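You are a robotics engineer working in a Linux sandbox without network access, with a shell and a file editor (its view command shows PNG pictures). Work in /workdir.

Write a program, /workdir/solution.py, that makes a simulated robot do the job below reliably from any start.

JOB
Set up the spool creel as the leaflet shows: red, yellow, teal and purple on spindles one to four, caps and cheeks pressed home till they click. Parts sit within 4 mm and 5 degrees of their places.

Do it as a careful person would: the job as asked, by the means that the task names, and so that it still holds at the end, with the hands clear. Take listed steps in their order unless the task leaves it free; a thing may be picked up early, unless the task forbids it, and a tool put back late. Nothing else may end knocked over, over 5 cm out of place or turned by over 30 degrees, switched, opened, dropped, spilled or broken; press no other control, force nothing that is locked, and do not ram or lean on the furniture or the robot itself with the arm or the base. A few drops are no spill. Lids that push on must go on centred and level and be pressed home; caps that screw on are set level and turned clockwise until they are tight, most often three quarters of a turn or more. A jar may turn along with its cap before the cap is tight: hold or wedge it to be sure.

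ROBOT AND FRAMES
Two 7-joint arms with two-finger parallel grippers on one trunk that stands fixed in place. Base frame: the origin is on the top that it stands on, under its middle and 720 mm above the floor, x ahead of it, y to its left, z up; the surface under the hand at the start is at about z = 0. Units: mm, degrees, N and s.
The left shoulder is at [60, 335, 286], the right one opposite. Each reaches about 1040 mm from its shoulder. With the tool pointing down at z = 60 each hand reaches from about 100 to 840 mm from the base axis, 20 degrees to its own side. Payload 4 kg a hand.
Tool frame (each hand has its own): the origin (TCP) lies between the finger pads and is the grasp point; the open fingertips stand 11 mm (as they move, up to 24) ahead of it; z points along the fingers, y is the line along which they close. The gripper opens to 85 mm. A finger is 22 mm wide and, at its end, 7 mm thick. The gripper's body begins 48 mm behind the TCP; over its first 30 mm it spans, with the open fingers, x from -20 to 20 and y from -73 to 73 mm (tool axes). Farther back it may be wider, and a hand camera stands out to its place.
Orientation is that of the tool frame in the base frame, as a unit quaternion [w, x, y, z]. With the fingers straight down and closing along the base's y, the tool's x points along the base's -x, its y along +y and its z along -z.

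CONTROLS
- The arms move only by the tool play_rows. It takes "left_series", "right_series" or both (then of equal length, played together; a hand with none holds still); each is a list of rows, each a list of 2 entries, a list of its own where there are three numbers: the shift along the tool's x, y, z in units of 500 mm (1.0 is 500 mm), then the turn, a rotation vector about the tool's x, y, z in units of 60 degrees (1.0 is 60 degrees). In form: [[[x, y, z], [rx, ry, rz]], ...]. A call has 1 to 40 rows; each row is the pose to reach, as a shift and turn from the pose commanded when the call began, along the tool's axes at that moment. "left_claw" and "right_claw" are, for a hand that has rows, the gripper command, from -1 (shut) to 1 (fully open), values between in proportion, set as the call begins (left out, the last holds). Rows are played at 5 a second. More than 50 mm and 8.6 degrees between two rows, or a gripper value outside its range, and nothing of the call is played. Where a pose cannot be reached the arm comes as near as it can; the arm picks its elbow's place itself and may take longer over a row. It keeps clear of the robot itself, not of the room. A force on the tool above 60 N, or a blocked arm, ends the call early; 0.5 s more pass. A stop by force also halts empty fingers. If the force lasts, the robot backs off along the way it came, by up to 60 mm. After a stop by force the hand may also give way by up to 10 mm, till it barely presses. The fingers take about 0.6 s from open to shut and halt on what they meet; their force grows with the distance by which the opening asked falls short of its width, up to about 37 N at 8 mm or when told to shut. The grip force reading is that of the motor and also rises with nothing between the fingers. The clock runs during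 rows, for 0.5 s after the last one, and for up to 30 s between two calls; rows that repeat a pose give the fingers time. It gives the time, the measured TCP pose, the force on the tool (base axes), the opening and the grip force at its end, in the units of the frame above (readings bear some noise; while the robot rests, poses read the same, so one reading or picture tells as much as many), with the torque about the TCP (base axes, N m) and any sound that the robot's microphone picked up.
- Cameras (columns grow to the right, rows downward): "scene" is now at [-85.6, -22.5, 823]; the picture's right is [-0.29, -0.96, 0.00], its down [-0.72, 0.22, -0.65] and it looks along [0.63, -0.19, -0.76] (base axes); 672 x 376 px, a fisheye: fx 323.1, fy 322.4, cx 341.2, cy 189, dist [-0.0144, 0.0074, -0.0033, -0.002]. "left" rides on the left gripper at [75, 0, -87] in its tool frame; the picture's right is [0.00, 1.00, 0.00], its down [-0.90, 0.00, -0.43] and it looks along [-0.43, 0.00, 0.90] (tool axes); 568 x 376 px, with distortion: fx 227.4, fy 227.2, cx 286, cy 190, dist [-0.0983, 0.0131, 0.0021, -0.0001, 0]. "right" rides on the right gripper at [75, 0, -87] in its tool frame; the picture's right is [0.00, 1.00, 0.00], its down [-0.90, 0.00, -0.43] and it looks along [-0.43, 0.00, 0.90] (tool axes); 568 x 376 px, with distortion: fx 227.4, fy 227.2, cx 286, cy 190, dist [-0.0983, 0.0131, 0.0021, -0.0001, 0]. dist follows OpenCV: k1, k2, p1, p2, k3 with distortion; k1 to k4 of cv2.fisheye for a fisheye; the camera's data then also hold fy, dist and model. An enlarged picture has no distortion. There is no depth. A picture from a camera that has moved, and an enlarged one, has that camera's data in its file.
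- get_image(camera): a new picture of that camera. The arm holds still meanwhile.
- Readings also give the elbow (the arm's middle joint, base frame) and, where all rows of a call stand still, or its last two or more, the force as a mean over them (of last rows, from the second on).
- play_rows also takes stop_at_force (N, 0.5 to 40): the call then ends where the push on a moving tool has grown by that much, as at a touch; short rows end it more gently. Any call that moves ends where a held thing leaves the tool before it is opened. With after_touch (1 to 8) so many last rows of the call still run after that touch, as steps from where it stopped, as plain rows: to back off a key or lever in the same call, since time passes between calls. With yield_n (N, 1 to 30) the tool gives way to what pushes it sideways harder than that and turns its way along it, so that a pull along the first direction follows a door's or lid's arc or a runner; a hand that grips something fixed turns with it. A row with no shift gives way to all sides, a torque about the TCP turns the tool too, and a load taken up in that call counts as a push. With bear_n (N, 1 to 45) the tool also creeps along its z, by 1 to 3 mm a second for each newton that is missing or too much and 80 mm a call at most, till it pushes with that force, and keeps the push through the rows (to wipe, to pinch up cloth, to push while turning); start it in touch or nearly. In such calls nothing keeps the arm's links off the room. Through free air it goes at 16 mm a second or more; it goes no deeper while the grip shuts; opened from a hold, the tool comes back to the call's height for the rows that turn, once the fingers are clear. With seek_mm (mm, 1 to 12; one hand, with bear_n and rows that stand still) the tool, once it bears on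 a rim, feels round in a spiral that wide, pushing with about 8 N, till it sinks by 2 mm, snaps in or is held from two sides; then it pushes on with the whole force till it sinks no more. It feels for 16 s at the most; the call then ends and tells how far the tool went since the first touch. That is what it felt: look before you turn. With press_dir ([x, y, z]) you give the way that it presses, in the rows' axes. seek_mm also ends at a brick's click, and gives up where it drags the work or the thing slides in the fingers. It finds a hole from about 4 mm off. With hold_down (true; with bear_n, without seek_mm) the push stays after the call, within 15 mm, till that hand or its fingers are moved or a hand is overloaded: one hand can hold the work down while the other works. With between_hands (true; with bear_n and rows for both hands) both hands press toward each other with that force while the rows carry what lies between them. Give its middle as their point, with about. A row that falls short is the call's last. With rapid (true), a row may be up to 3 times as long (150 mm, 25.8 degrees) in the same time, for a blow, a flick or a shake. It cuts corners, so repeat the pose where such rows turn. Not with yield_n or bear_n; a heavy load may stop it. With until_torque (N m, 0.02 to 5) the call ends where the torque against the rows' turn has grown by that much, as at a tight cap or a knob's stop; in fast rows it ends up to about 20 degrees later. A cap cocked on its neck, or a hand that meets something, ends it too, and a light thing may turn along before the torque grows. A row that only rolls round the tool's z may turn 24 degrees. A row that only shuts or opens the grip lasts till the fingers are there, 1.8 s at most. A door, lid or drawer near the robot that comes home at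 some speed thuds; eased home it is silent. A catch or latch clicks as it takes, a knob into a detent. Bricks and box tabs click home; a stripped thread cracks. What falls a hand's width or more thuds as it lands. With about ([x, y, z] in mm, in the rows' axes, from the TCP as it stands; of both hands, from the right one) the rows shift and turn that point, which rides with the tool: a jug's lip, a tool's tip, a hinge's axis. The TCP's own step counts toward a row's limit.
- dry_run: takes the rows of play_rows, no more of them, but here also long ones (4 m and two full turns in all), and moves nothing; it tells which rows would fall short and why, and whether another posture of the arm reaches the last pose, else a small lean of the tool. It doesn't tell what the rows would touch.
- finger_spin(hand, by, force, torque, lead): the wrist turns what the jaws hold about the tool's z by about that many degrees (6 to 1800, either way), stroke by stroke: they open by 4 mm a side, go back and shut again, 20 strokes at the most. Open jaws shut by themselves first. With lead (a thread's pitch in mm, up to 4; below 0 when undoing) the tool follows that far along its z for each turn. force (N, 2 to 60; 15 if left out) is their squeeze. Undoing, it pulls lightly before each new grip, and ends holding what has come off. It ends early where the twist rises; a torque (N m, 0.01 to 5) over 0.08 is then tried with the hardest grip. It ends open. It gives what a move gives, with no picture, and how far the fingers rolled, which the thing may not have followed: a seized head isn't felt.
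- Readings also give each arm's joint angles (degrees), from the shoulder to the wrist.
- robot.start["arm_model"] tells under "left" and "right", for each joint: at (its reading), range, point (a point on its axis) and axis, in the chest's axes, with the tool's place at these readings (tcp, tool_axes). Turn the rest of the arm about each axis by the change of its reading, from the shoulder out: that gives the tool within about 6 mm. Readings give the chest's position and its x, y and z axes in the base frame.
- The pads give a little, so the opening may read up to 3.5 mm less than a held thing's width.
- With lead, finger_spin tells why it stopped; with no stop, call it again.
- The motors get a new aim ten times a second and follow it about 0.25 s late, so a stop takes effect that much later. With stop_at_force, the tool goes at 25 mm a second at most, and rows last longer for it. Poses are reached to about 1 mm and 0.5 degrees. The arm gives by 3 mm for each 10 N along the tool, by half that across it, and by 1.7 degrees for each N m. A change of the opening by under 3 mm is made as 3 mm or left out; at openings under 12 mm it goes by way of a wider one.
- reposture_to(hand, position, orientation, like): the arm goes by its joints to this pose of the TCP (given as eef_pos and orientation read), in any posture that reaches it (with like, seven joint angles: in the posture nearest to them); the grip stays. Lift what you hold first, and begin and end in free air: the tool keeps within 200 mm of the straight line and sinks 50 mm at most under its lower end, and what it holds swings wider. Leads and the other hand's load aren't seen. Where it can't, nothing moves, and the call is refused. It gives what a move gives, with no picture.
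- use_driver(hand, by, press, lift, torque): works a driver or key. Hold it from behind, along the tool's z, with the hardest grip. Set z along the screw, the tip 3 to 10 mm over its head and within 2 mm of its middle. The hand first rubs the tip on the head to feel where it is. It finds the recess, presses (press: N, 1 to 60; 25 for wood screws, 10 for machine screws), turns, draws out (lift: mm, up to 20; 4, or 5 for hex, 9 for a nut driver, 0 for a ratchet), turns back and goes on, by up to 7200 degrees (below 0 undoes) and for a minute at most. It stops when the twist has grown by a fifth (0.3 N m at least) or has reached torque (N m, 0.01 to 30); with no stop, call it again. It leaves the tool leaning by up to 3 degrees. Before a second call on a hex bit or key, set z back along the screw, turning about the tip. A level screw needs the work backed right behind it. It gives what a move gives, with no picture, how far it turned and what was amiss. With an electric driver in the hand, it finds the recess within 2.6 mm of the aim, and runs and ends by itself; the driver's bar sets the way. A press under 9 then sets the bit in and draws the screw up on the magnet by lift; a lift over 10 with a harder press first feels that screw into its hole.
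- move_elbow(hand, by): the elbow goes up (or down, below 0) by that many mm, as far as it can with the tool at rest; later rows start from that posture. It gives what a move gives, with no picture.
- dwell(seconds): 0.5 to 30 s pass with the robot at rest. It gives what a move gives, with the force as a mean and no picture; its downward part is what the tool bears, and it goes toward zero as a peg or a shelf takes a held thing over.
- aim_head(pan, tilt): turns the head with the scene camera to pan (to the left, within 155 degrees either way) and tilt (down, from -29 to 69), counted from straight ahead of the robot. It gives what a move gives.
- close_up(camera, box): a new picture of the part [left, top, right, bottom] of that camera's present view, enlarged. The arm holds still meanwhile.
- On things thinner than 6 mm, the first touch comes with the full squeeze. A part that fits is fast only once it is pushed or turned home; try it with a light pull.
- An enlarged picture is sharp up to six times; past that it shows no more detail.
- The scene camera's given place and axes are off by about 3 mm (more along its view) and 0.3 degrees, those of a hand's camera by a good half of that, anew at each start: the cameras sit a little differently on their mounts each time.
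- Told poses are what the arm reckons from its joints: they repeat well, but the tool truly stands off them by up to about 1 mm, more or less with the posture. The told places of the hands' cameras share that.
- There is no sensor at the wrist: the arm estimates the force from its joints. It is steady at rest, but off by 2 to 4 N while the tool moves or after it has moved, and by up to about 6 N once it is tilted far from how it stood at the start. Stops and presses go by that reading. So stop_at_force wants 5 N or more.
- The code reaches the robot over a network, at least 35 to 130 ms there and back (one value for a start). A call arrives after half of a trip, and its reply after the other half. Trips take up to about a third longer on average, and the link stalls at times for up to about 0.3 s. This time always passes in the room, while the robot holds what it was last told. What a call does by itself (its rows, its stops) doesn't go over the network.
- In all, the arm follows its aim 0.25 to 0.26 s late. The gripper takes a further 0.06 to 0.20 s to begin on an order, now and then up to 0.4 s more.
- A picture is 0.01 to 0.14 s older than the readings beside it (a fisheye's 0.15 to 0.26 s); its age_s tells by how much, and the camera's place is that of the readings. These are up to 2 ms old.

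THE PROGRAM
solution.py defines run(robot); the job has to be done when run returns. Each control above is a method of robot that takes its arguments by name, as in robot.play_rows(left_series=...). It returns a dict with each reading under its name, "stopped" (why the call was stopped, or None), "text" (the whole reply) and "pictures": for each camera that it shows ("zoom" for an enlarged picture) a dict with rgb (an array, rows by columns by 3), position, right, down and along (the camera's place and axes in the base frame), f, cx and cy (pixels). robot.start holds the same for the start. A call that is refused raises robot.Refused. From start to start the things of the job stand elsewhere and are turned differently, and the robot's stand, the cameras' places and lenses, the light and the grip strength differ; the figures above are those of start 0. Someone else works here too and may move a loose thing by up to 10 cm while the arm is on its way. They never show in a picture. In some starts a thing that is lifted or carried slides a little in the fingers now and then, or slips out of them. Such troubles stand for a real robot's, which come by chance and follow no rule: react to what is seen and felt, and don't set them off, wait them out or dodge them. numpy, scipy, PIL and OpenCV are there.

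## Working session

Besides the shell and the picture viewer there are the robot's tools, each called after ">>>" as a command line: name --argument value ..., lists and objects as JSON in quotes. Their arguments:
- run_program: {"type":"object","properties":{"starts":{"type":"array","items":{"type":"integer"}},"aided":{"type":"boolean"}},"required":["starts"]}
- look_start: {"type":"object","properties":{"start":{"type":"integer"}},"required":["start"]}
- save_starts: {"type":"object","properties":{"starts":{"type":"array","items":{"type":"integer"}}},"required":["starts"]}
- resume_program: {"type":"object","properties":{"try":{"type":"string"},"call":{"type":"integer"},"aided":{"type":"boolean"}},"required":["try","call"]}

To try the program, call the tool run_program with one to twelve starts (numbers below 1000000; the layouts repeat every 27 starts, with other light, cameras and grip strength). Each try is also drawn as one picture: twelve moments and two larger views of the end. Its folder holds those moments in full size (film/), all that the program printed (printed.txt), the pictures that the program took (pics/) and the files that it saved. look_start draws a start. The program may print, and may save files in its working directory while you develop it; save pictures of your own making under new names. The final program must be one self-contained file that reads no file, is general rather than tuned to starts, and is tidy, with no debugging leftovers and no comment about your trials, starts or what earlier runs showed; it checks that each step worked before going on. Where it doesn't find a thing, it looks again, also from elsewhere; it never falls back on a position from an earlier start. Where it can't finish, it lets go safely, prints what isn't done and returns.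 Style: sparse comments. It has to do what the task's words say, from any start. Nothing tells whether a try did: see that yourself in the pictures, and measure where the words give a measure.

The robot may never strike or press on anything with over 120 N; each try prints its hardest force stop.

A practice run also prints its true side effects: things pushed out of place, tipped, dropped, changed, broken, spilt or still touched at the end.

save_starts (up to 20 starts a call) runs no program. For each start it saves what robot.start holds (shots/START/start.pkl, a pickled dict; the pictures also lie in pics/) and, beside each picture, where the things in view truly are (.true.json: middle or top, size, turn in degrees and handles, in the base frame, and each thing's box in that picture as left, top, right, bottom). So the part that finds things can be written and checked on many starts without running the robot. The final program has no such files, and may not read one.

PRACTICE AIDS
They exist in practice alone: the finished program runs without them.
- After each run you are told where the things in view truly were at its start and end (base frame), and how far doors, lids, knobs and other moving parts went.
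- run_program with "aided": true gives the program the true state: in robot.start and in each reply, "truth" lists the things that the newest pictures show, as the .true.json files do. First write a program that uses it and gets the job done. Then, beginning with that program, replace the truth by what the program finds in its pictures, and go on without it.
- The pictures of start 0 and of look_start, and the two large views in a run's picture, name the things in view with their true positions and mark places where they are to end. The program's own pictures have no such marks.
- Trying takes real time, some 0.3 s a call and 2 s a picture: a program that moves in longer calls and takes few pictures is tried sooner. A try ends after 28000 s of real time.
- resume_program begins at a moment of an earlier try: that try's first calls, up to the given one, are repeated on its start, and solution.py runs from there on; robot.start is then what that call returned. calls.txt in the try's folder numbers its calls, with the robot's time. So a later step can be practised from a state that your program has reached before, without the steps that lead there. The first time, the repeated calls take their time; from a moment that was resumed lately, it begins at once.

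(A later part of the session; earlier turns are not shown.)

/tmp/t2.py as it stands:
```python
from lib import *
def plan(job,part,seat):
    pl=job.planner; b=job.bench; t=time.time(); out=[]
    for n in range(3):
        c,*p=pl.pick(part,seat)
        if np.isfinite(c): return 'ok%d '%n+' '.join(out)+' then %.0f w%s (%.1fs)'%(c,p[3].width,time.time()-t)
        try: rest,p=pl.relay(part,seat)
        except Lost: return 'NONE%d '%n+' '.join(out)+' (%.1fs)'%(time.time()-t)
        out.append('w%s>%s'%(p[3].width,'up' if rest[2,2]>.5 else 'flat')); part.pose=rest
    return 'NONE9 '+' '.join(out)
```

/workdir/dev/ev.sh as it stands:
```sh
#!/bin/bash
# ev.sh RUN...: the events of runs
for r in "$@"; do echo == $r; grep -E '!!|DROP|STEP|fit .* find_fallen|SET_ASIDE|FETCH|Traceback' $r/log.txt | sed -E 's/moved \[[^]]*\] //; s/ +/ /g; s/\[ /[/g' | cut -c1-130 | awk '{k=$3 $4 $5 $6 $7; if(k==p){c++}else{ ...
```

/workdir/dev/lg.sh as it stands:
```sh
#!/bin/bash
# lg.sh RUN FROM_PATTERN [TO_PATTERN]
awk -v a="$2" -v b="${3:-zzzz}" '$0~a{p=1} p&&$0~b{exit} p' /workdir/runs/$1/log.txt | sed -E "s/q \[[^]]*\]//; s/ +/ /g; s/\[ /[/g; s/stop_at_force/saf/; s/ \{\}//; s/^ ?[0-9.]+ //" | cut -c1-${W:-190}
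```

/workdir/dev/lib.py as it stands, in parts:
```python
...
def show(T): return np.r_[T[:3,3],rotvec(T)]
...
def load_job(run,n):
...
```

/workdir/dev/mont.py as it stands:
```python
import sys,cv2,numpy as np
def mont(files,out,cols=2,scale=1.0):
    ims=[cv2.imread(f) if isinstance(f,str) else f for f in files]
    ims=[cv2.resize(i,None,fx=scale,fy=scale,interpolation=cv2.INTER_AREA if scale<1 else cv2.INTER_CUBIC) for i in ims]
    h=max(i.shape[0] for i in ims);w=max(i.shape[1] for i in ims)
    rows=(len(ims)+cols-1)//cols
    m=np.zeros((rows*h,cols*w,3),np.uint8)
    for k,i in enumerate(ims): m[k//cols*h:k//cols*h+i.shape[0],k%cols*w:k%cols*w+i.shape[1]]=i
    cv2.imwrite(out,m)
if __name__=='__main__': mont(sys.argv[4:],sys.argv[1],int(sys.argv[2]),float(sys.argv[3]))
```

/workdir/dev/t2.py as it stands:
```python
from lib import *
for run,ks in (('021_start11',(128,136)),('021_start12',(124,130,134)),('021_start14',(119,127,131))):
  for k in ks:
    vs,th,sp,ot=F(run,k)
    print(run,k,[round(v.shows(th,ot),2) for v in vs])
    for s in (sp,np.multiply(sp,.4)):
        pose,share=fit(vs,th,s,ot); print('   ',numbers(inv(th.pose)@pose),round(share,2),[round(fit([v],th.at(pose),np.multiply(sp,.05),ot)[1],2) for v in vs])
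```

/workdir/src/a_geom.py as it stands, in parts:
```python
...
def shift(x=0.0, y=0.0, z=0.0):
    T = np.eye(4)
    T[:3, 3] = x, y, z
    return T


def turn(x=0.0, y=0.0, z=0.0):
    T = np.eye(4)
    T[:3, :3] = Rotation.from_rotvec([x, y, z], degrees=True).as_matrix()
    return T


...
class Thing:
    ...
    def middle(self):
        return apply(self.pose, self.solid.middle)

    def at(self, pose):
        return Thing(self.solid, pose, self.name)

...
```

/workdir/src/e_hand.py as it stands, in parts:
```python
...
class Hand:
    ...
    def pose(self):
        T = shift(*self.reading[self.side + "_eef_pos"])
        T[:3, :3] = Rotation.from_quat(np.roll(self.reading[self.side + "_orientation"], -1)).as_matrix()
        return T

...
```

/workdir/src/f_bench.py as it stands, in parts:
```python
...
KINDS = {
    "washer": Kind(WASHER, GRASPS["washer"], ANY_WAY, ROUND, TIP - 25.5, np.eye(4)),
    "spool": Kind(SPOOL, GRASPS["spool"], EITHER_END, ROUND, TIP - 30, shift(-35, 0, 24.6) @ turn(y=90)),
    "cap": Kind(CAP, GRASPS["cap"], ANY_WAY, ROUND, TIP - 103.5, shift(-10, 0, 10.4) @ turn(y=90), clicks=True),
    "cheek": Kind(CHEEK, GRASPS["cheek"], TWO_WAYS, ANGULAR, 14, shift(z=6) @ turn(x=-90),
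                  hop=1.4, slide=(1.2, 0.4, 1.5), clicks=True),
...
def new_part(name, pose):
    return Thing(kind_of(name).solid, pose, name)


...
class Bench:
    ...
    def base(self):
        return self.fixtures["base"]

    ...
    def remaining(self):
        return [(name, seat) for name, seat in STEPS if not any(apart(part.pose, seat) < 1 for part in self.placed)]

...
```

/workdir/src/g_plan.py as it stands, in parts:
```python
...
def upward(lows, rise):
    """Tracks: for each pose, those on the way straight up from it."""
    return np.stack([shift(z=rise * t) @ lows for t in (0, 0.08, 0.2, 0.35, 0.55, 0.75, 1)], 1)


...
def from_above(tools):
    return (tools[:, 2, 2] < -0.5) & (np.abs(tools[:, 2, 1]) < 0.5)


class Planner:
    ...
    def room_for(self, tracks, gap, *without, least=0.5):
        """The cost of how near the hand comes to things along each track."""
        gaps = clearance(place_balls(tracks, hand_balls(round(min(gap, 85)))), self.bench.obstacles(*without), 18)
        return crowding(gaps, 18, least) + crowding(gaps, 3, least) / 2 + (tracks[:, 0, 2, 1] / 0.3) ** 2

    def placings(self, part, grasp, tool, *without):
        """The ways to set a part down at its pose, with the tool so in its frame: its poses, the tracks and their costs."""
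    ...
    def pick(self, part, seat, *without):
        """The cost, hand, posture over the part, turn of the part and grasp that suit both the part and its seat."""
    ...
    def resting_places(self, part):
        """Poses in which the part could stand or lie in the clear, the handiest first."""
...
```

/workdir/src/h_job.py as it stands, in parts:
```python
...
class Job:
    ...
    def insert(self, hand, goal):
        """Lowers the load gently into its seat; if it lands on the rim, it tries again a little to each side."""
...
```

>>> run_program --starts '[29,30,38,39,40,41]' --aided true

```text
start 29: the program ran to its end; ended at 911 s after 449 calls; force stops 0; side effects: none; picture: runs/028_start29/film.png
truly, at the start (base frame, mm): creel base middle [178.0, -84.0, 58.0], turned -89.0 degrees; felt brake washer middle [244.0, 312.0, 19.0], turned -90.0 degrees; red yarn spool middle [328.0, 12.0, 35.0], turned 36.0 degrees; felt brake washer middle [298.0, 312.0, 19.0], turned -90.0 degrees; yellow yarn spool middle [392.0, 145.0, 35.0], turned 176.0 degrees; felt brake washer middle [352.0, 312.0, 19.0], turned -90.0 degrees; teal yarn spool middle [174.0, 209.0, 35.0], turned 172.0 degrees; felt brake washer middle [406.0, 312.0, 19.0], turned -90.0 degrees; purple yarn spool middle [171.0, 372.0, 35.0], turned 98.0 degrees; tension bar middle [299.0, -391.0, 21.0], turned -95.0 degrees; tension bar middle [294.0, -445.0, 21.0], turned -95.0 degrees; reed middle [290.0, -501.0, 47.0], turned -5.0 degrees; stop cap middle [340.0, 425.0, 10.0], turned -79.0 degrees; stop cap middle [257.0, 245.0, 10.0], turned 30.0 degrees; stop cap middle [243.0, 430.0, 10.0], turned -171.0 degrees; stop cap middle [482.0, 331.0, 10.0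], turned 49.0 degrees
truly, at the end (base frame, mm): creel base middle [178.0, -84.0, 58.0], turned -89.0 degrees; felt brake washer middle [227.0, -188.0, 28.0], turned -59.0 degrees; red yarn spool middle [224.0, 21.0, 65.0], turned 67.0 degrees; felt brake washer middle [224.0, 22.0, 28.0], turned -56.0 degrees; yellow yarn spool middle [225.0, -49.0, 65.0], turned -50.0 degrees; felt brake washer middle [224.0, -48.0, 28.0], turned -89.0 degrees; teal yarn spool middle [226.0, -117.0, 65.0], turned -143.0 degrees; felt brake washer middle [226.0, -118.0, 28.0], turned -152.0 degrees; purple yarn spool middle [226.0, -187.0, 65.0], turned 10.0 degrees; tension bar middle [299.0, -391.0, 21.0], turned -95.0 degrees; tension bar middle [294.0, -445.0, 21.0], turned -95.0 degrees; reed middle [290.0, -501.0, 47.0], turned -5.0 degrees; stop cap middle [225.0, -48.0, 113.0], turned 112.0 degrees; stop cap middle [226.0, -188.0, 113.0], turned 147.0 degrees; stop cap middle [224.0, 22.0, 113.0], turned 130.0 degrees; stop cap middle [226.0, -118.0, 113.0], turned 173.0 degrees
The creel is set up.
sim 911 s, 449 calls, cpu 44

start 30: the program ran to its end; ended at 1238 s after 576 calls; force stops 0; side effects: none; picture: runs/028_start30/film.png
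truly, at the start (base frame, mm): creel base middle [338.0, 94.0, 58.0], turned -90.0 degrees; felt brake washer middle [244.0, 462.0, 19.0], turned -90.0 degrees; red yarn spool middle [179.0, 242.0, 35.0], turned 104.0 degrees; felt brake washer middle [298.0, 462.0, 19.0], turned -90.0 degrees; yellow yarn spool middle [264.0, 338.0, 35.0], turned 65.0 degrees; felt brake washer middle [352.0, 462.0, 19.0], turned -90.0 degrees; teal yarn spool middle [171.0, 117.0, 35.0], turned -57.0 degrees; felt brake washer middle [406.0, 462.0, 19.0], turned -90.0 degrees; purple yarn spool middle [262.0, 611.0, 35.0], turned -137.0 degrees; tension bar middle [271.0, -238.0, 21.0], turned -76.0 degrees; tension bar middle [284.0, -291.0, 21.0], turned -76.0 degrees; reed middle [297.0, -345.0, 47.0], turned 14.0 degrees; stop cap middle [338.0, 300.0, 10.0], turned -146.0 degrees; stop cap middle [369.0, 369.0, 10.0], turned -12.0 degrees; stop cap middle [362.0, 609.0, 10.0], turned -31.0 degrees; stop cap middle [586.0, 420.0, 10.0], turned 137.0 degrees
truly, at the end (base frame, mm): creel base middle [337.0, 95.0, 58.0], turned -89.0 degrees; felt brake washer middle [385.0, -10.0, 28.0], turned 139.0 degrees; red yarn spool middle [383.0, 201.0, 65.0], turned -102.0 degrees; felt brake washer middle [384.0, 60.0, 28.0], turned 114.0 degrees; yellow yarn spool middle [384.0, 131.0, 65.0], turned 88.0 degrees; felt brake washer middle [383.0, 200.0, 28.0], turned -97.0 degrees; teal yarn spool middle [385.0, 60.0, 65.0], turned -104.0 degrees; felt brake washer middle [384.0, 130.0, 28.0], turned -135.0 degrees; purple yarn spool middle [386.0, -10.0, 65.0], turned -44.0 degrees; tension bar middle [271.0, -238.0, 21.0], turned -76.0 degrees; tension bar middle [284.0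, -291.0, 21.0], turned -76.0 degrees; reed middle [297.0, -345.0, 47.0], turned 14.0 degrees; stop cap middle [384.0, 130.0, 113.0], turned 64.0 degrees; stop cap middle [384.0, 60.0, 113.0], turned -101.0 degrees; stop cap middle [385.0, -10.0, 113.0], turned 114.0 degrees; stop cap middle [383.0, 200.0, 113.0], turned 123.0 degrees
The creel is set up.
sim 1238 s, 576 calls, cpu 51

start 38: the program ran to its end; ended at 784 s after 415 calls; force stops 0; side effects: none; picture: runs/028_start38/film.png
truly, at the start (base frame, mm): creel base middle [233.0, 10.0, 58.0], turned -5.0 degrees; felt brake washer middle [162.0, 326.0, 19.0], turned -90.0 degrees; red yarn spool middle [571.0, 144.0, 35.0], turned 104.0 degrees; felt brake washer middle [216.0, 326.0, 19.0], turned -90.0 degrees; yellow yarn spool middle [243.0, -177.0, 35.0], turned -78.0 degrees; felt brake washer middle [270.0, 326.0, 19.0], turned -90.0 degrees; teal yarn spool middle [443.0, 459.0, 35.0], turned 18.0 degrees; felt brake washer middle [324.0, 327.0, 19.0], turned -90.0 degrees; purple yarn spool middle [427.0, 257.0, 35.0], turned 26.0 degrees; tension bar middle [325.0, -325.0, 21.0], turned -94.0 degrees; tension bar middle [322.0, -380.0, 21.0], turned -94.0 degrees; reed middle [318.0, -436.0, 47.0], turned -4.0 degrees; stop cap middle [588.0, 271.0, 10.0], turned -127.0 degrees; stop cap middle [86.0, 149.0, 10.0], turned 81.0 degrees; stop cap middle [290.0, 194.0, 10.0], turned 47.0 degrees; stop cap middle [185.0, 202.0, 10.0], turned 124.0 degrees
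truly, at the end (base frame, mm): creel base middle [233.0, 11.0, 58.0], turned -5.0 degrees; red yarn spool middle [132.0, 65.0, 65.0], turned 40.0 degrees; yellow yarn spool middle [202.0, 59.0, 65.0], turned -85.0 degrees; teal yarn spool middle [271.0, 55.0, 65.0], turned -46.0 degrees; felt brake washer middle [272.0, 54.0, 28.0], turned -119.0 degrees; purple yarn spool middle [341.0, 50.0, 65.0], turned -157.0 degrees; tension bar middle [325.0, -325.0, 21.0], turned -94.0 degrees; tension bar middle [322.0, -380.0, 21.0], turned -94.0 degrees; reed middle [318.0, -436.0, 47.0], turned -4.0 degrees; stop cap middle [342.0, 49.0, 113.0], turned 161.0 degrees; stop cap middle [272.0, 55.0, 113.0], turned 60.0 degrees; stop cap middle [132.0, 66.0, 113.0], turned 112.0 degrees; stop cap middle [202.0, 60.0, 113.0], turned 104.0 degrees; slotted cheek middle [265.0, -252.0, 43.0], turned -94.0 degrees; slotted cheek middle [375.0, -259.0, 43.0], turned -94.0 degrees
The creel is set up.
sim 784 s, 415 calls, cpu 46

start 39: the program ran to its end; ended at 1229 s after 559 calls; force stops 1, the hardest at 60 N; side effects: none; picture: runs/028_start39/film.png
truly, at the start (base frame, mm): creel base middle [331.0, 142.0, 58.0], turned -87.0 degrees; felt brake washer middle [236.0, 513.0, 19.0], turned -84.0 degrees; red yarn spool middle [86.0, 201.0, 35.0], turned -102.0 degrees; felt brake washer middle [290.0, 518.0, 19.0], turned -84.0 degrees; yellow yarn spool middle [179.0, 187.0, 35.0], turned 179.0 degrees; felt brake washer middle [343.0, 523.0, 19.0], turned -84.0 degrees; teal yarn spool middle [279.0, 391.0, 35.0], turned -63.0 degrees; felt brake washer middle [397.0, 529.0, 19.0], turned -84.0 degrees; purple yarn spool middle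 [380.0, 405.0, 35.0], turned 50.0 degrees; tension bar middle [322.0, -148.0, 21.0], turned -97.0 degrees; tension bar middle [315.0, -203.0, 21.0], turned -97.0 degrees; reed middle [309.0, -258.0, 47.0], turned -7.0 degrees; stop cap middle [154.0, 300.0, 10.0], turned 159.0 degrees; stop cap middle [477.0, 547.0, 10.0], turned 19.0 degrees; stop cap middle [369.0, 335.0, 10.0], turned -175.0 degrees; stop cap middle [514.0, 351.0, 10.0], turned 162.0 degrees
truly, at the end (base frame, mm): creel base middle [331.0, 142.0, 58.0], turned -87.0 degrees; felt brake washer middle [376.0, 180.0, 28.0], turned 168.0 degrees; red yarn spool middle [373.0, 249.0, 65.0], turned -96.0 degrees; felt brake washer middle [373.0, 249.0, 28.0], turned 26.0 degrees; yellow yarn spool middle [377.0, 180.0, 65.0], turned 167.0 degrees; felt brake washer middle [380.0, 110.0, 28.0], turned -134.0 degrees; teal yarn spool middle [379.0, 109.0, 65.0], turned 93.0 degrees; felt brake washer middle [383.0, 40.0, 28.0], turned -150.0 degrees; purple yarn spool middle [383.0, 40.0, 65.0], turned -7.0 degrees; tension bar middle [322.0, -148.0, 21.0], turned -97.0 degrees; tension bar middle [315.0, -203.0, 21.0], turned -97.0 degrees; reed middle [309.0, -258.0, 47.0], turned -7.0 degrees; stop cap middle [136.0, 283.0, 10.0], turned 158.0 degrees; stop cap middle [489.0, 575.0, 10.0], turned -174.0 degrees; stop cap middle [376.0, 180.0, 113.0], turned 146.0 degrees; stop cap middle [372.0, 249.0, 113.0], turned 119.0 degrees
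Stopped: the cap lies where the fingers can't take it.
Not done: cap, cap.
sim 1229 s, 559 calls, cpu 99

start 40: the program ran to its end; ended at 893 s after 447 calls; force stops 0; side effects: none; picture: runs/028_start40/film.png
truly, at the start (base frame, mm): creel base middle [272.0, -117.0, 58.0], turned 9.0 degrees; felt brake washer middle [235.0, 303.0, 19.0], turned -94.0 degrees; red yarn spool middle [335.0, 202.0, 35.0], turned -121.0 degrees; felt brake washer middle [288.0, 300.0, 19.0], turned -94.0 degrees; yellow yarn spool middle [45.0, 87.0, 35.0], turned 99.0 degrees; felt brake washer middle [342.0, 296.0, 19.0], turned -94.0 degrees; teal yarn spool middle [103.0, 219.0, 35.0], turned 106.0 degrees; felt brake washer middle [396.0, 292.0, 19.0], turned -94.0 degrees; purple yarn spool middle [387.0, 93.0, 35.0], turned -83.0 degrees; tension bar middle [285.0, -384.0, 21.0], turned -66.0 degrees; tension bar middle [308.0, -434.0, 21.0], turned -66.0 degrees; reed middle [331.0, -485.0, 47.0], turned 24.0 degrees; stop cap middle [403.0, 427.0, 10.0], turned 4.0 degrees; stop cap middle [618.0, 169.0, 10.0], turned -180.0 degrees; stop cap middle [301.0, 117.0, 10.0], turned -20.0 degrees; stop cap middle [493.0, 327.0, 10.0], turned 17.0 degrees
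truly, at the end (base frame, mm): creel base middle [272.0, -117.0, 58.0], turned 9.0 degrees; red yarn spool middle [161.0, -88.0, 65.0], turned -107.0 degrees; yellow yarn spool middle [231.0, -76.0, 65.0], turned 78.0 degrees; felt brake washer middle [161.0, -86.0, 28.0], turned 87.0 degrees; teal yarn spool middle [299.0, -65.0, 65.0], turned 115.0 degrees; felt brake washer middle [368.0, -53.0, 28.0], turned -19.0 degrees; purple yarn spool middle [369.0, -53.0, 65.0], turned 109.0 degrees; tension bar middle [285.0, -384.0, 21.0], turned -66.0 degrees; tension bar middle [308.0, -434.0, 21.0], turned -66.0 degrees; reed middle [331.0, -485.0, 47.0], turned 24.0 degrees; stop cap middle [230.0, -76.0, 113.0], turned -138.0 degrees; stop cap middle [299.0, -65.0, 113.0], turned 115.0 degrees; stop cap middle [161.0, -87.0, 113.0], turned -170.0 degrees; stop cap middle [369.0, -54.0, 113.0], turned -79.0 degrees; slotted cheek middle [197.0, -348.0, 43.0], turned -66.0 degrees; slotted cheek middle [297.0, -302.0, 43.0], turned -66.0 degrees
The creel is set up.
sim 893 s, 447 calls, cpu 45

start 41: the program ran to its end; ended at 797 s after 363 calls; force stops 0; side effects: none; picture: runs/028_start41/film.png
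truly, at the start (base frame, mm): creel base middle [353.0, 132.0, 58.0], turned -86.0 degrees; felt brake washer middle [291.0, 523.0, 19.0], turned -91.0 degrees; red yarn spool middle [321.0, 340.0, 35.0], turned -25.0 degrees; felt brake washer middle [345.0, 522.0, 19.0], turned -91.0 degrees; yellow yarn spool middle [162.0, 42.0, 35.0], turned 66.0 degrees; felt brake washer middle [399.0, 522.0, 19.0], turned -91.0 degrees; teal yarn spool middle [394.0, 663.0, 35.0], turned -19.0 degrees; felt brake washer middle [453.0, 521.0, 19.0], turned -91.0 degrees; purple yarn spool middle [597.0, 388.0, 35.0], turned 159.0 degrees; tension bar middle [285.0, -190.0, 21.0], turned -68.0 degrees; tension bar middle [306.0, -241.0, 21.0], turned -68.0 degrees; reed middle [327.0, -293.0, 47.0], turned 22.0 degrees; stop cap middle [123.0, 659.0, 10.0], turned 19.0 degrees; stop cap middle [235.0, 709.0, 10.0], turned 25.0 degrees; stop cap middle [146.0, 361.0, 10.0], turned 114.0 degrees; stop cap middle [161.0, 504.0, 10.0], turned 125.0 degrees
truly, at the end (base frame, mm): creel base middle [353.0, 132.0, 58.0], turned -86.0 degrees; felt brake washer middle [392.0, 240.0, 28.0], turned -18.0 degrees; red yarn spool middle [391.0, 239.0, 65.0], turned -76.0 degrees; felt brake washer middle [398.0, 170.0, 28.0], turned -32.0 degrees; yellow yarn spool middle [397.0, 170.0, 65.0], turned -20.0 degrees; felt brake washer middle [408.0, 30.0, 28.0], turned 139.0 degrees; teal yarn spool middle [402.0, 99.0, 65.0], turned -134.0 degrees; felt brake washer middle [402.0, 101.0, 28.0], turned 158.0 degrees; purple yarn spool middle [571.0, 320.0, 26.0], turned 147.0 degrees; tension bar middle [285.0, -190.0, 21.0], turned -68.0 degrees; tension bar middle [306.0,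 -241.0, 21.0], turned -68.0 degrees; reed middle [327.0, -293.0, 47.0], turned 22.0 degrees; stop cap middle [235.0, 709.0, 10.0], turned 25.0 degrees; stop cap middle [146.0, 361.0, 10.0], turned 114.0 degrees; slotted cheek middle [199.0, -150.0, 43.0], turned -68.0 degrees; slotted cheek middle [301.0, -109.0, 43.0], turned -68.0 degrees
Stopped: the purple spool lies where the fingers can't take it.
Not done: purple spool, cap, cap, cap, cap.
sim 797 s, 363 calls, cpu 52
```

```bash
cd /workdir; N=200 dev/ev.sh runs/028_start39 | tail -42; N=100 dev/ev.sh runs/028_start41 | tail -22; grep -c DROP runs/028*/log.txt
```

```text
 505.3 #231 fit 88 find_fallen red spool share 0.92 at [85.54 201.15 0.82] 0.0 err [-1.46 0.15 0.82]
 505.3 #231 FETCH red spool right 
 593.6 #278 STEP teal spool 
 612.4 #289 DROP teal spool [308.24 358.69 180.17]
 615.9 #291 !! aim Lost the teal spool was dropped
 633.3 #298 fit 110 find_fallen teal spool share 0.71 at [170.63 293.75 25.83] 124.2 err [-0.95 -0.24 1.83]
 633.3 #298 FETCH teal spool right 
 676.6 #314 !! aim Awkward the teal spool doesn't show in the fingers
 677.9 #315 SET_ASIDE right 
 729.9 #334 fit 129 find_fallen teal spool share 0.94 at [150.83 83.03 25.24] 19.2 err [-2.06 0.38 1.24]
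 729.9 #334 FETCH teal spool right 
 877.6 #416 STEP cap 
 897.8 #427 DROP cap [374.76 318.87 149.2 ]
 901.2 #429 !! aim Lost the cap was dropped
 909.8 #433 fit 182 find_fallen cap share 0.86 at [431.23 390.28 1.71] 0.0 err [-1.77 0.28 1.61]
 909.8 #433 FETCH cap left 
 953.2 #463 STEP cap 
 969.9 #473 !! fetch Lost the cap slipped out of the fingers
 985.6 #478 fit 219 find_fallen cap share 0.92 at [577.89 624.25 19.91] -0.0 err [-2.11 -0.75 0.01]
 985.6 #478 !! take Lost the cap lies where the fingers can't take it
1002.5 #483 fit 233 find_fallen cap share 0.94 at [578.06 624.35 20.99] -0.0 err [-1.94 -0.65 1.09]
1002.5 #483 !! take Lost the cap lies where the fingers can't take it
1021.0 #488 fit 248 find_fallen cap share 0.94 at [578.1 624.63 19.29] 0.0 err [-1.9 -0.37 -0.61]
1021.0 #488 !! take Lost the cap lies where the fingers can't take it
1041.4 #494 fit 261 find_fallen cap share 1.00 at [578.36 625. 19.86] -0.0 err [-1.64 -0. -0.04]
1041.4 #494 !! take Lost the cap lies where the fingers can't take it
1055.2 #499 fit 274 find_fallen cap share 0.87 at [578.65 624.1 20.9 ] -0.0 err [-1.35 -0.9 1. ]
1055.2 #499 !! take Lost the cap lies where the fingers can't take it
1077.0 #505 fit 292 find_fallen cap share 0.92 at [578.32 624.38 20.41] -0.0 err [-1.68 -0.62 0.51]
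1077.0 #505 !! take Lost the cap lies where the fingers can't take it
1096.3 #511 fit 308 find_fallen cap share 0.92 at [578.38 624.87 20.08] -0.0 err [-1.62 -0.13 0.18]
1096.3 #511 !! take Lost the cap lies where the fingers can't take it
1126.1 #520 fit 330 find_fallen cap share 0.98 at [578.47 624.27 3.12] -0.0 err [-1.53 -0.73 3.02]
1126.1 #520 FETCH cap left 
1145.6 #530 DROP cap [579.45 395.16 288.55]
1148.9 #532 !! aim Lost the cap was dropped
1170.4 #541 fit 370 find_fallen cap share 0.96 at [486.39 573.71 20.97] -0.0 err [-2.61 -1.29 1.07]
1170.4 #541 !! take Lost the cap lies where the fingers can't take it
1197.3 #548 fit 383 find_fallen cap share 0.93 at [486.83 574.56 22.11] -0.0 err [-2.17 -0.44 2.21]
1197.3 #548 !! take Lost the cap lies where the fingers can't take it
1219.6 #556 fit 408 find_fallen cap share 0.95 at [486.66 574.2 21.08] -0.0 err [-2.34 -0.8 1.18]
1219.6 #556 !! take Lost the cap lies where the fingers can't take it
 601.1 #286 fit 112 find_fallen purple spool share 0.96 at [553.65 290. 27.83] -120.3 err [0.89 -0.17 0.14]
 601.1 #286 !! take Lost the purple spool lies where the fingers can't take it
 612.3 #291 fit 119 find_fallen purple spool share 0.98 at [553.99 289.6 27.56] -122.5 err [1.24 -0.58 -0.18]
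 612.3 #291 !! take Lost the purple spool lies where the fingers can't take it
 625.0 #297 fit 128 find_fallen purple spool share 0.89 at [555.58 289.82 25.21] -122.9 err [1.91 0.23 -0.79]
 625.0 #297 !! take Lost the purple spool lies where the fingers can't take it
 647.5 #304 fit 137 find_fallen purple spool share 0.98 at [554.32 290.06 27.32] -125.5 err [1.56 -0.11 -0.36]
 647.5 #304 !! take Lost the purple spool lies where the fingers can't take it
 663.4 #312 fit 144 find_fallen purple spool share 0.97 at [553.84 289.65 27.5 ] -120.3 err [1.07 -0.52 -0.21]
 663.4 #312 !! take Lost the purple spool lies where the fingers can't take it
 686.6 #320 fit 152 find_fallen purple spool share 0.97 at [554.2 290.59 25.42] -121.2 err [1.54 0.39 -0.58]
 686.6 #320 !! take Lost the purple spool lies where the fingers can't take it
 700.3 #327 fit 159 find_fallen purple spool share 0.94 at [553.81 289.59 27.17] -123.3 err [1.07 -0.6 -0.56]
 700.3 #327 !! take Lost the purple spool lies where the fingers can't take it
 719.5 #333 fit 166 find_fallen purple spool share 0.99 at [554.31 289.77 27.15] -125.3 err [1.55 -0.4 -0.53]
 719.5 #333 !! take Lost the purple spool lies where the fingers can't take it
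 734.9 #341 fit 173 find_fallen purple spool share 0.94 at [553.46 289.86 27.9 ] -124.7 err [0.71 -0.32 0.23]
 734.9 #341 !! take Lost the purple spool lies where the fingers can't take it
 748.7 #347 fit 180 find_fallen purple spool share 0.85 at [555.17 290.12 25.64] -120.8 err [1.83 0.34 -0.36]
 748.7 #347 !! take Lost the purple spool lies where the fingers can't take it
 784.1 #360 fit 187 find_fallen purple spool share 0.91 at [555.15 290.56 25.9 ] -120.3 err [1.73 0.82 -0.1 ]
 784.1 #360 !! take Lost the purple spool lies where the fingers can't take it
runs/028_start29/log.txt:2
runs/028_start30/log.txt:6
runs/028_start38/log.txt:3
runs/028_start39/log.txt:8
runs/028_start40/log.txt:2
runs/028_start41/log.txt:5
```

```bash
cd /workdir && dev/py dev/mont.py pics/m.png 2 1 runs/028_start41/fits/187.jpg runs/028_start41/fits/112.jpg runs/028_start39/fits/110.jpg runs/028_start39/fits/370.jpg;  W=200 dev/lg.sh 028_start39 '#298 TAKE' '#320' | head -50; ls runs/028_start39/state runs/028_start41/state
```

```text
#298 TAKE teal spool 
#298 pick 0.3s (np.float64(21.1), 'right', [71.0, 45.0, 15.0, 96.0, -90.0, 56.0, 130.0], 'spin', 0, 'tilt', 35, 'w', 49)
#298 FETCH teal spool right 
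#299 repo l swing 0 [508.4 430.6 465.4] F [-0.9 1.5 -0.7] gap 45.2 0.1 {'stops so far': '1, the hardest at 60 N'} 
#300 repo l swing 0 [320.5 328.9 1005.7] F [2.9 2.9 -1.2] gap 45.2 0.1 {'stops so far': '1, the hardest at 60 N'} 
#301 repo r swing 0 [504.2 -123.8 803.2] F [-0.8 -1.7 1.9] gap 0.0 21.8 {'stops so far': '1, the hardest at 60 N'} 
#302 repo r swing 0 [486.3 108.3 579.1] F [-0.5 -4.2 0.8] gap 0.0 21.4 {'stops so far': '1, the hardest at 60 N'} 
#303 repo r swing 0 [158.6 315.8 167.4] F [-0.9 -1.5 2.2] gap 0.0 22.1 {'stops so far': '1, the hardest at 60 N'} 
#304 play r fetch 1 {'right_claw': 0.46} [158.3 315.6 167.3] F [-1.6 -0.9 1. ] gap 61.9 0.1 {'stops so far': '1, the hardest at 60 N'} 
#305 fit 111 fetch* teal spool share 0.91 moved [2.48 -1.42 -0.8 -0.41 -0. 0. ] at [171.99 294.54 23.37] 124.1 err [0.28 0.46 -0.63]
#306 play r approach 8 {'saf': 10} [159.2 313.2 80. ] F [-1.3 -0.6 1.5] gap 61.9 0.0 {'stops so far': '1, the hardest at 60 N'} 
#307 fit 112 fetch* teal spool share 0.91 moved [0.46 0.13 0.03 0.02 -0. 0. ] at [171.87 294.49 22.91] 124.2 err [0.17 0.42 -1.09]
#308 play r approach 6 {'saf': 10} [158.7 313.8 29.1] F [-2.3 -1.5 3.7] gap 61.9 0.0 {'stops so far': '1, the hardest at 60 N'} 
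#309 play r fetch 2 {'right_claw': -1.0} [158.8 313. 28.5] F [-2.3 -1.1 1.5] gap 50.7 27.1 {'stops so far': '1, the hardest at 60 N'} 
#310 play r fetch 2 {'saf': 20} [161.5 313.5 42.4] F [1.6 -0.8 -2.5] gap 50.7 28.0 {'stops so far': '1, the hardest at 60 N'} 
#311 play r fetch 8 [158.5 313.1 170.2] F [1.7 -1.9 -1.8] gap 48.4 26.7 {'stops so far': '1, the hardest at 60 N'} 
#311 AIM right 
#312 repo r swing 0 [262.9 240.6 168.5] F [-2.4 -1.5 -0.5] gap 48.4 26.7 {'stops so far': '1, the hardest at 60 N'} 
#313 repo r swing 0 [358.8 148.2 182.4] F [-2.8 -0.1 -0.6] gap 48.4 26.9 {'stops so far': '1, the hardest at 60 N'} 
#314 fit 113 check_load* teal spool share 0.34 moved [7.08 0.42 6.34 0.02 -0.44 0. ] at [357.9 160.99 141.44] 93.0 err [-0.11 8.59 5.44]
#314 fit 114 check_load* teal spool share 0.14 moved [0.03 -0.03 -0.26 0.01 -0.03 0. ] at [358.72 154. 134.81] 93.0 err [0.69 1.85 -1.19]
#314 fit 115 check_load* teal spool share 0.35 moved [23.95 1.08 3.82 2.51 -10.65 0.02] at [356.37 177.82 138.98] 92.8 err [0.19 19.31 2.33]
#314 fit 116 <genexpr> teal spool share 0.38 moved [-0.71 0.22 0.62 0.03 -0.37 0. ] at [356.22 177. 139.46] 92.7 err [0.07 18.27 2.76]
#314 !! aim Awkward the teal spool doesn't show in the fingers
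#314 RECOVER 
#315 play r rise 2 [358.5 147.6 185.2] F [-2.2 -0.5 -0.8] gap 48.4 26.6 {'stops so far': '1, the hardest at 60 N'} 
#315 SET_ASIDE right 
#316 repo r travel 0 [130.1 48.5 187.5] F [0.5 1.2 -0.4] gap 48.4 27.1 {'stops so far': '1, the hardest at 60 N'} 
#317 play r approach 10 {'saf': 10} [164.7 80.8 76.7] F [-0.5 0.4 0.9] gap 48.4 27.1 {'stops so far': '1, the hardest at 60 N'} 
#318 play r set_aside 10 {'saf': 7} [166. 81.6 54.4] F [-1.5 -1.4 2.7] gap 48.4 26.8 {'stops so far': '1, the hardest at 60 N'} STOP
#319 play r let_go 3 {'right_claw': 0.32} [165. 81.7 54.5] F [-0.7 -0.9 1.4] gap 55.9 0.0 {'stops so far': '1, the hardest at 60 N'} 
runs/028_start39/state:
0.pkl
123.pkl
161.pkl
205.pkl
257.pkl
278.pkl
358.pkl
383.pkl
416.pkl
463.pkl
77.pkl

runs/028_start41/state:
0.pkl
113.pkl
133.pkl
174.pkl
220.pkl
243.pkl
266.pkl
77.pkl
```

View /workdir/pics/m.png

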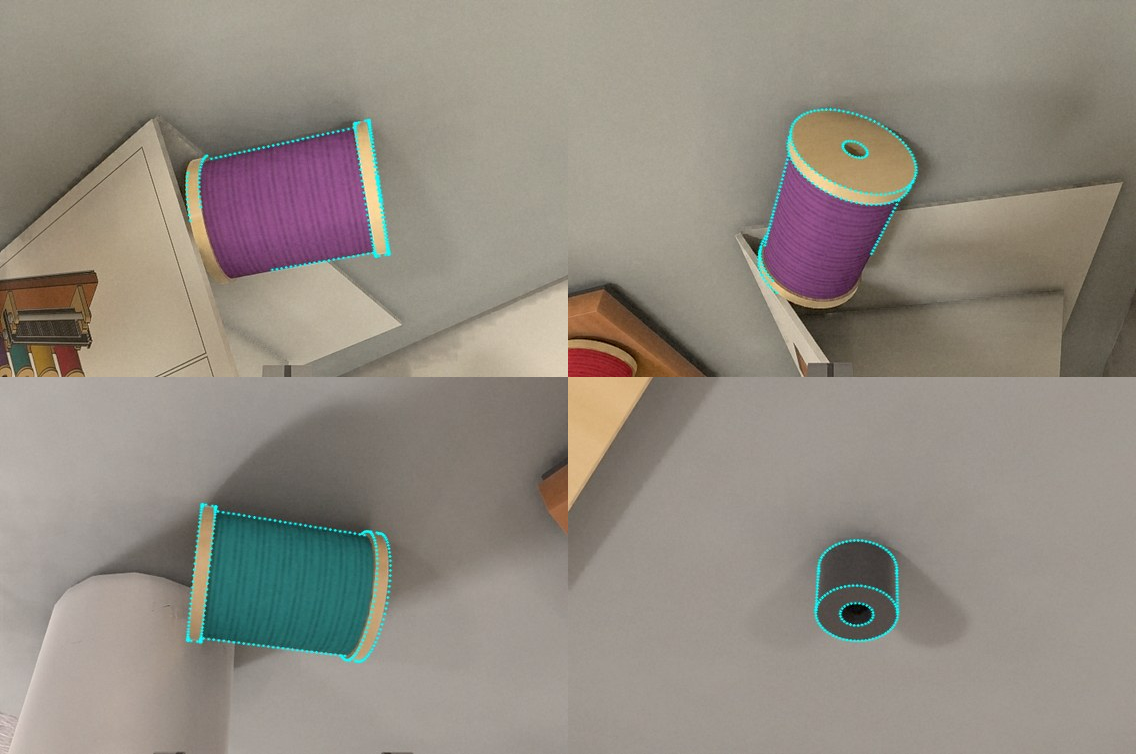

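```bash
cd /workdir && cat > /tmp/t.py <<'E'
from lib import *
sys.path.insert(0,'/tmp')
from t2 import plan
job=load_job('028_start39',463); b=job.bench; pl=job.planner
name,seat=b.remaining()[0]; seat=b.base.pose@seat
part=new_part('cap',shift(487,574,19.8)@turn(x=180)); b.loose=[p for p in b.loose if p.middle[0]<400]; b.fallen.append(part)
rests=pl.resting_places(part); print(len(rests))
for r in rests[::8]:
    c,*p=pl.pick(part,r); print(show(r),c,p and (p[3].width,p[3].cost), [round(pl.pick(part.at(r),g,part)[0]) if np.isfinite(pl.pick(part.at(r),g,part)[0]) else None for g in (seat,rests[0])])
kind=KINDS['cap']
for g in kind.grasps:
    t=kind.turns[from_above(part.pose@kind.turns@g.pose)]
    if len(t): print(g.width,g.cost,g.opening,len(t),pl.room_for(upward(part.pose@t@g.pose,130),g.opening,part).min(), [pl.placings(part.at(r),g,g.pose,part)[2].min() for r in rests[8::16]])
E
dev/py /tmp/t.py; grep -n 'STOP ' runs/028_start39/log.txt | cut -c1-330
```

```text
16
[160.  40.   0.   0.   0.   0.] inf [] [12, 13]
[150.   40.   10.4   0.   90.    0. ] inf [] [24, 30]
21 20.0 34 24 4.918708581730382 [np.float64(inf)]
21 20.7 34 24 4.918708581730382 [np.float64(inf)]
21 21.4 34 24 inf [np.float64(inf)]
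21 22.1 34 24 5.661581718304226 [np.float64(inf)]
21 45.0 26 24 5.239196600126463 [np.float64(inf)]
21 45.7 26 24 5.239196600126463 [np.float64(inf)]
21 46.4 26 24 inf [np.float64(inf)]
21 47.1 26 24 6.042223243233119 [np.float64(inf)]
381: 556.9 #254    play r insert 32 {'stop_at_force': 8} [374.1 249.8  92. ] q [ 63  50   0  70   5  48 -18] F [-2.2  0.9 -1.9] gap 48.4 27.7 {'stops so far': '1, the hardest at 60 N'} STOP stopped in row 32 (right hand): the force on the tool passed its limit at 60 N (the readings are from after the stop); the commanded pose is
741: 969.9 #473    play l fetch 8 {} [474.5 546.4 165.6] q [ -7  31  31  96 -18  58 -76] F [-2.5  0.2 -1.7] gap 0.0 22.4 {'stops so far': '1, the hardest at 60 N'} STOP stopped in row 8 (left hand): the held thing left the tool; the commanded pose is now the measured one
```

```bash
cd /workdir && W=230 dev/lg.sh 028_start39 '#231 TAKE' '#257 STEP' | sed "s/{'stops so far[^}]*}//" | cut -c1-200
```

```text
#231 TAKE red spool 
#231 pick 0.3s (np.float64(2.9), 'right', [74.0, 32.0, -30.0, 89.0, 30.0, 59.0, -69.0], 'spin', -135, 'tilt', 12, 'w', 51.5)
#231 FETCH red spool right 
#232 repo l swing 0 [255.9 19.1 264. ] F [-0.7 -0.2 1.4] gap 45.2 0.1 
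#233 repo l swing 0 [429.7 34.1 483. ] F [0.3 0.9 -0.8] gap 45.2 0.1 
#234 repo l swing 0 [477.9 181.8 757.2] F [1.7 3.1 0.8] gap 45.2 0.0 
#235 repo l swing 0 [319.8 327.9 1005.2] F [1.7 2.5 0.9] gap 45.2 0.0 
#236 repo r swing 0 [479. -149.6 826.4] F [-0.8 -4. 0.6] gap 0.0 22.6 
#237 repo r swing 0 [462.2 65.2 606.8] F [-0.6 -2.2 2.2] gap 0.0 21.9 
#238 repo r swing 0 [83.7 195. 201.6] F [0.1 0.1 1.4] gap 0.0 22.3 
#239 play r fetch 1 {'right_claw': 0.52} [83.4 194.8 201.3] F [0.2 0. 1.2] gap 65.3 0.2 
#240 fit 89 fetch* red spool share 0.95 moved [0.52 0.48 -0.64 0. -0. 0. ] at [86.13 201.59 0.19] 0.0 err [-0.87 0.59 0.19]
#241 play r approach 8 {'saf': 10} [84.9 200.5 102.1] F [-0.6 -0.2 1.3] gap 65.3 0.0 
#242 fit 90 fetch* red spool share 0.96 moved [-0.04 -0.04 0.06 0. -0. 0. ] at [86.08 201.55 0.25] 0.0 err [-0.92 0.55 0.25]
#243 play r approach 6 {'saf': 10} [85.8 200.7 60.8] F [-1.7 -1.9 2. ] gap 65.3 0.2 
#244 play r fetch 2 {'right_claw': -1.0} [85.8 200.9 61. ] F [-1.8 -1.4 2.1] gap 48.9 27.8 
#245 play r fetch 2 {'saf': 20} [85.6 201. 74.8] F [-0.7 -0.4 -0.8] gap 48.9 28.1 
#246 play r fetch 8 [84.8 200.8 198.6] F [-1.1 0.2 -1. ] gap 48.9 27.7 
#246 AIM right 
#247 repo r travel 0 [360.4 203.9 198.6] F [-2.4 -0.3 -0.5] gap 48.9 27.3 
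#248 fit 91 check_load* red spool share 0.97 moved [0.4 -0.65 -1.01 -0.04 0.23 -0. ] at [360.04 204.56 136.84] -132.6 err [-0.02 0.44 -1.16]
#249 fit 92 fitted base share 0.94 moved [-0.03 1.34 -0.68 -0.01 0.04 0.38] at [330.66 141.8 -0.68] -87.0 err [-0.32 -0.24 -0.88]
#250 fit 93 aim base share 0.95 moved [-0.42 0.31 0.11 0. 0. -0. ] at [330.95 142.23 -0.57] -87.0 err [-0.05 0.23 -0.77]
#250 INSERT right 
#251 play r approach 5 {'saf': 10} [371.5 249.7 182.5] F [-0.9 -0.6 1.2] gap 48.9 27.6 
#252 play r settle 3 [373. 248.7 181.4] F [-1.4 0.3 0.9] gap 48.9 27.8 
#253 play r settle 3 [373.1 248.9 180.9] F [-1.2 0.2 0.3] gap 48.9 27.5 
#254 play r insert 32 {'saf': 8} [374.1 249.8 92. ] F [-2.2 0.9 -1.9] gap 48.4 27.7  STOP stopped in row 32 (right hand): the force on the tool passed its limit at 60 N (the readings are f
#254 insert 0.0s height 0.8
#255 play r let_go 3 {'right_claw': 0.38} [375. 248.7 91.9] F [-2.7 -0.1 -1. ] gap 58.8 0.0  
#256 play r rise 5 [374.8 248.6 159.4] F [-0.4 -1.2 -0.7] gap 58.8 0.1  
#256 EXAMINE right red spool
#257 fit 94 examine* red spool share 0.92 moved [0.23 -0.86 -0.5 -1.47 -0.24 -0. ] at [371.2 248.86 29.5 ] -87.0 err [-0.91 0.06 -0.51]
#257 examine 0.1s off 1.5 red spool
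#257 attempt 1.1s ok
```

```bash
cd /workdir && grep -H 'passed its limit' runs/0{1,2}*/log.txt | sed -E "s/q \[[^]]*\]//; s/ +/ /g" | cut -c1-170; cat runs/02*/log.txt | grep -c 'play . insert'; grep -A3 -B1 '254' runs/028_start39/calls.txt | cut -c1-400 | head
```

```text
runs/019_start9/log.txt: 965.6 #498 play r settle 3 {} [293.4 -77.5 108.4] F [-0.1 -1.8 3.7] gap 12.0 28.8 {'stops so far': '1, the hardest at 75 N'} STOP stopped in row 
runs/019_start9/log.txt:1061.7 #534 play r settle 3 {} [293.8 -77.9 108.6] F [ 0.7 -0.5 3.7] gap 12.0 28.9 {'stops so far': '2, the hardest at 75 N'} STOP stopped in row 
runs/019_start9/log.txt:1170.2 #572 play r settle 3 {} [292.9 -77.1 108.5] F [-0.6 -1.7 4.5] gap 12.0 28.4 {'stops so far': '3, the hardest at 82 N'} STOP stopped in row 
runs/028_start39/log.txt: 556.9 #254 play r insert 32 {'stop_at_force': 8} [374.1 249.8 92. ] F [-2.2 0.9 -1.9] gap 48.4 27.7 {'stops so far': '1, the hardest at 60 N'} S
1295
253 549.6 s play_rows
254 556.9 s play_rows
255 558.3 s play_rows
256 559.8 s play_rows
257 559.9 s close_up
```

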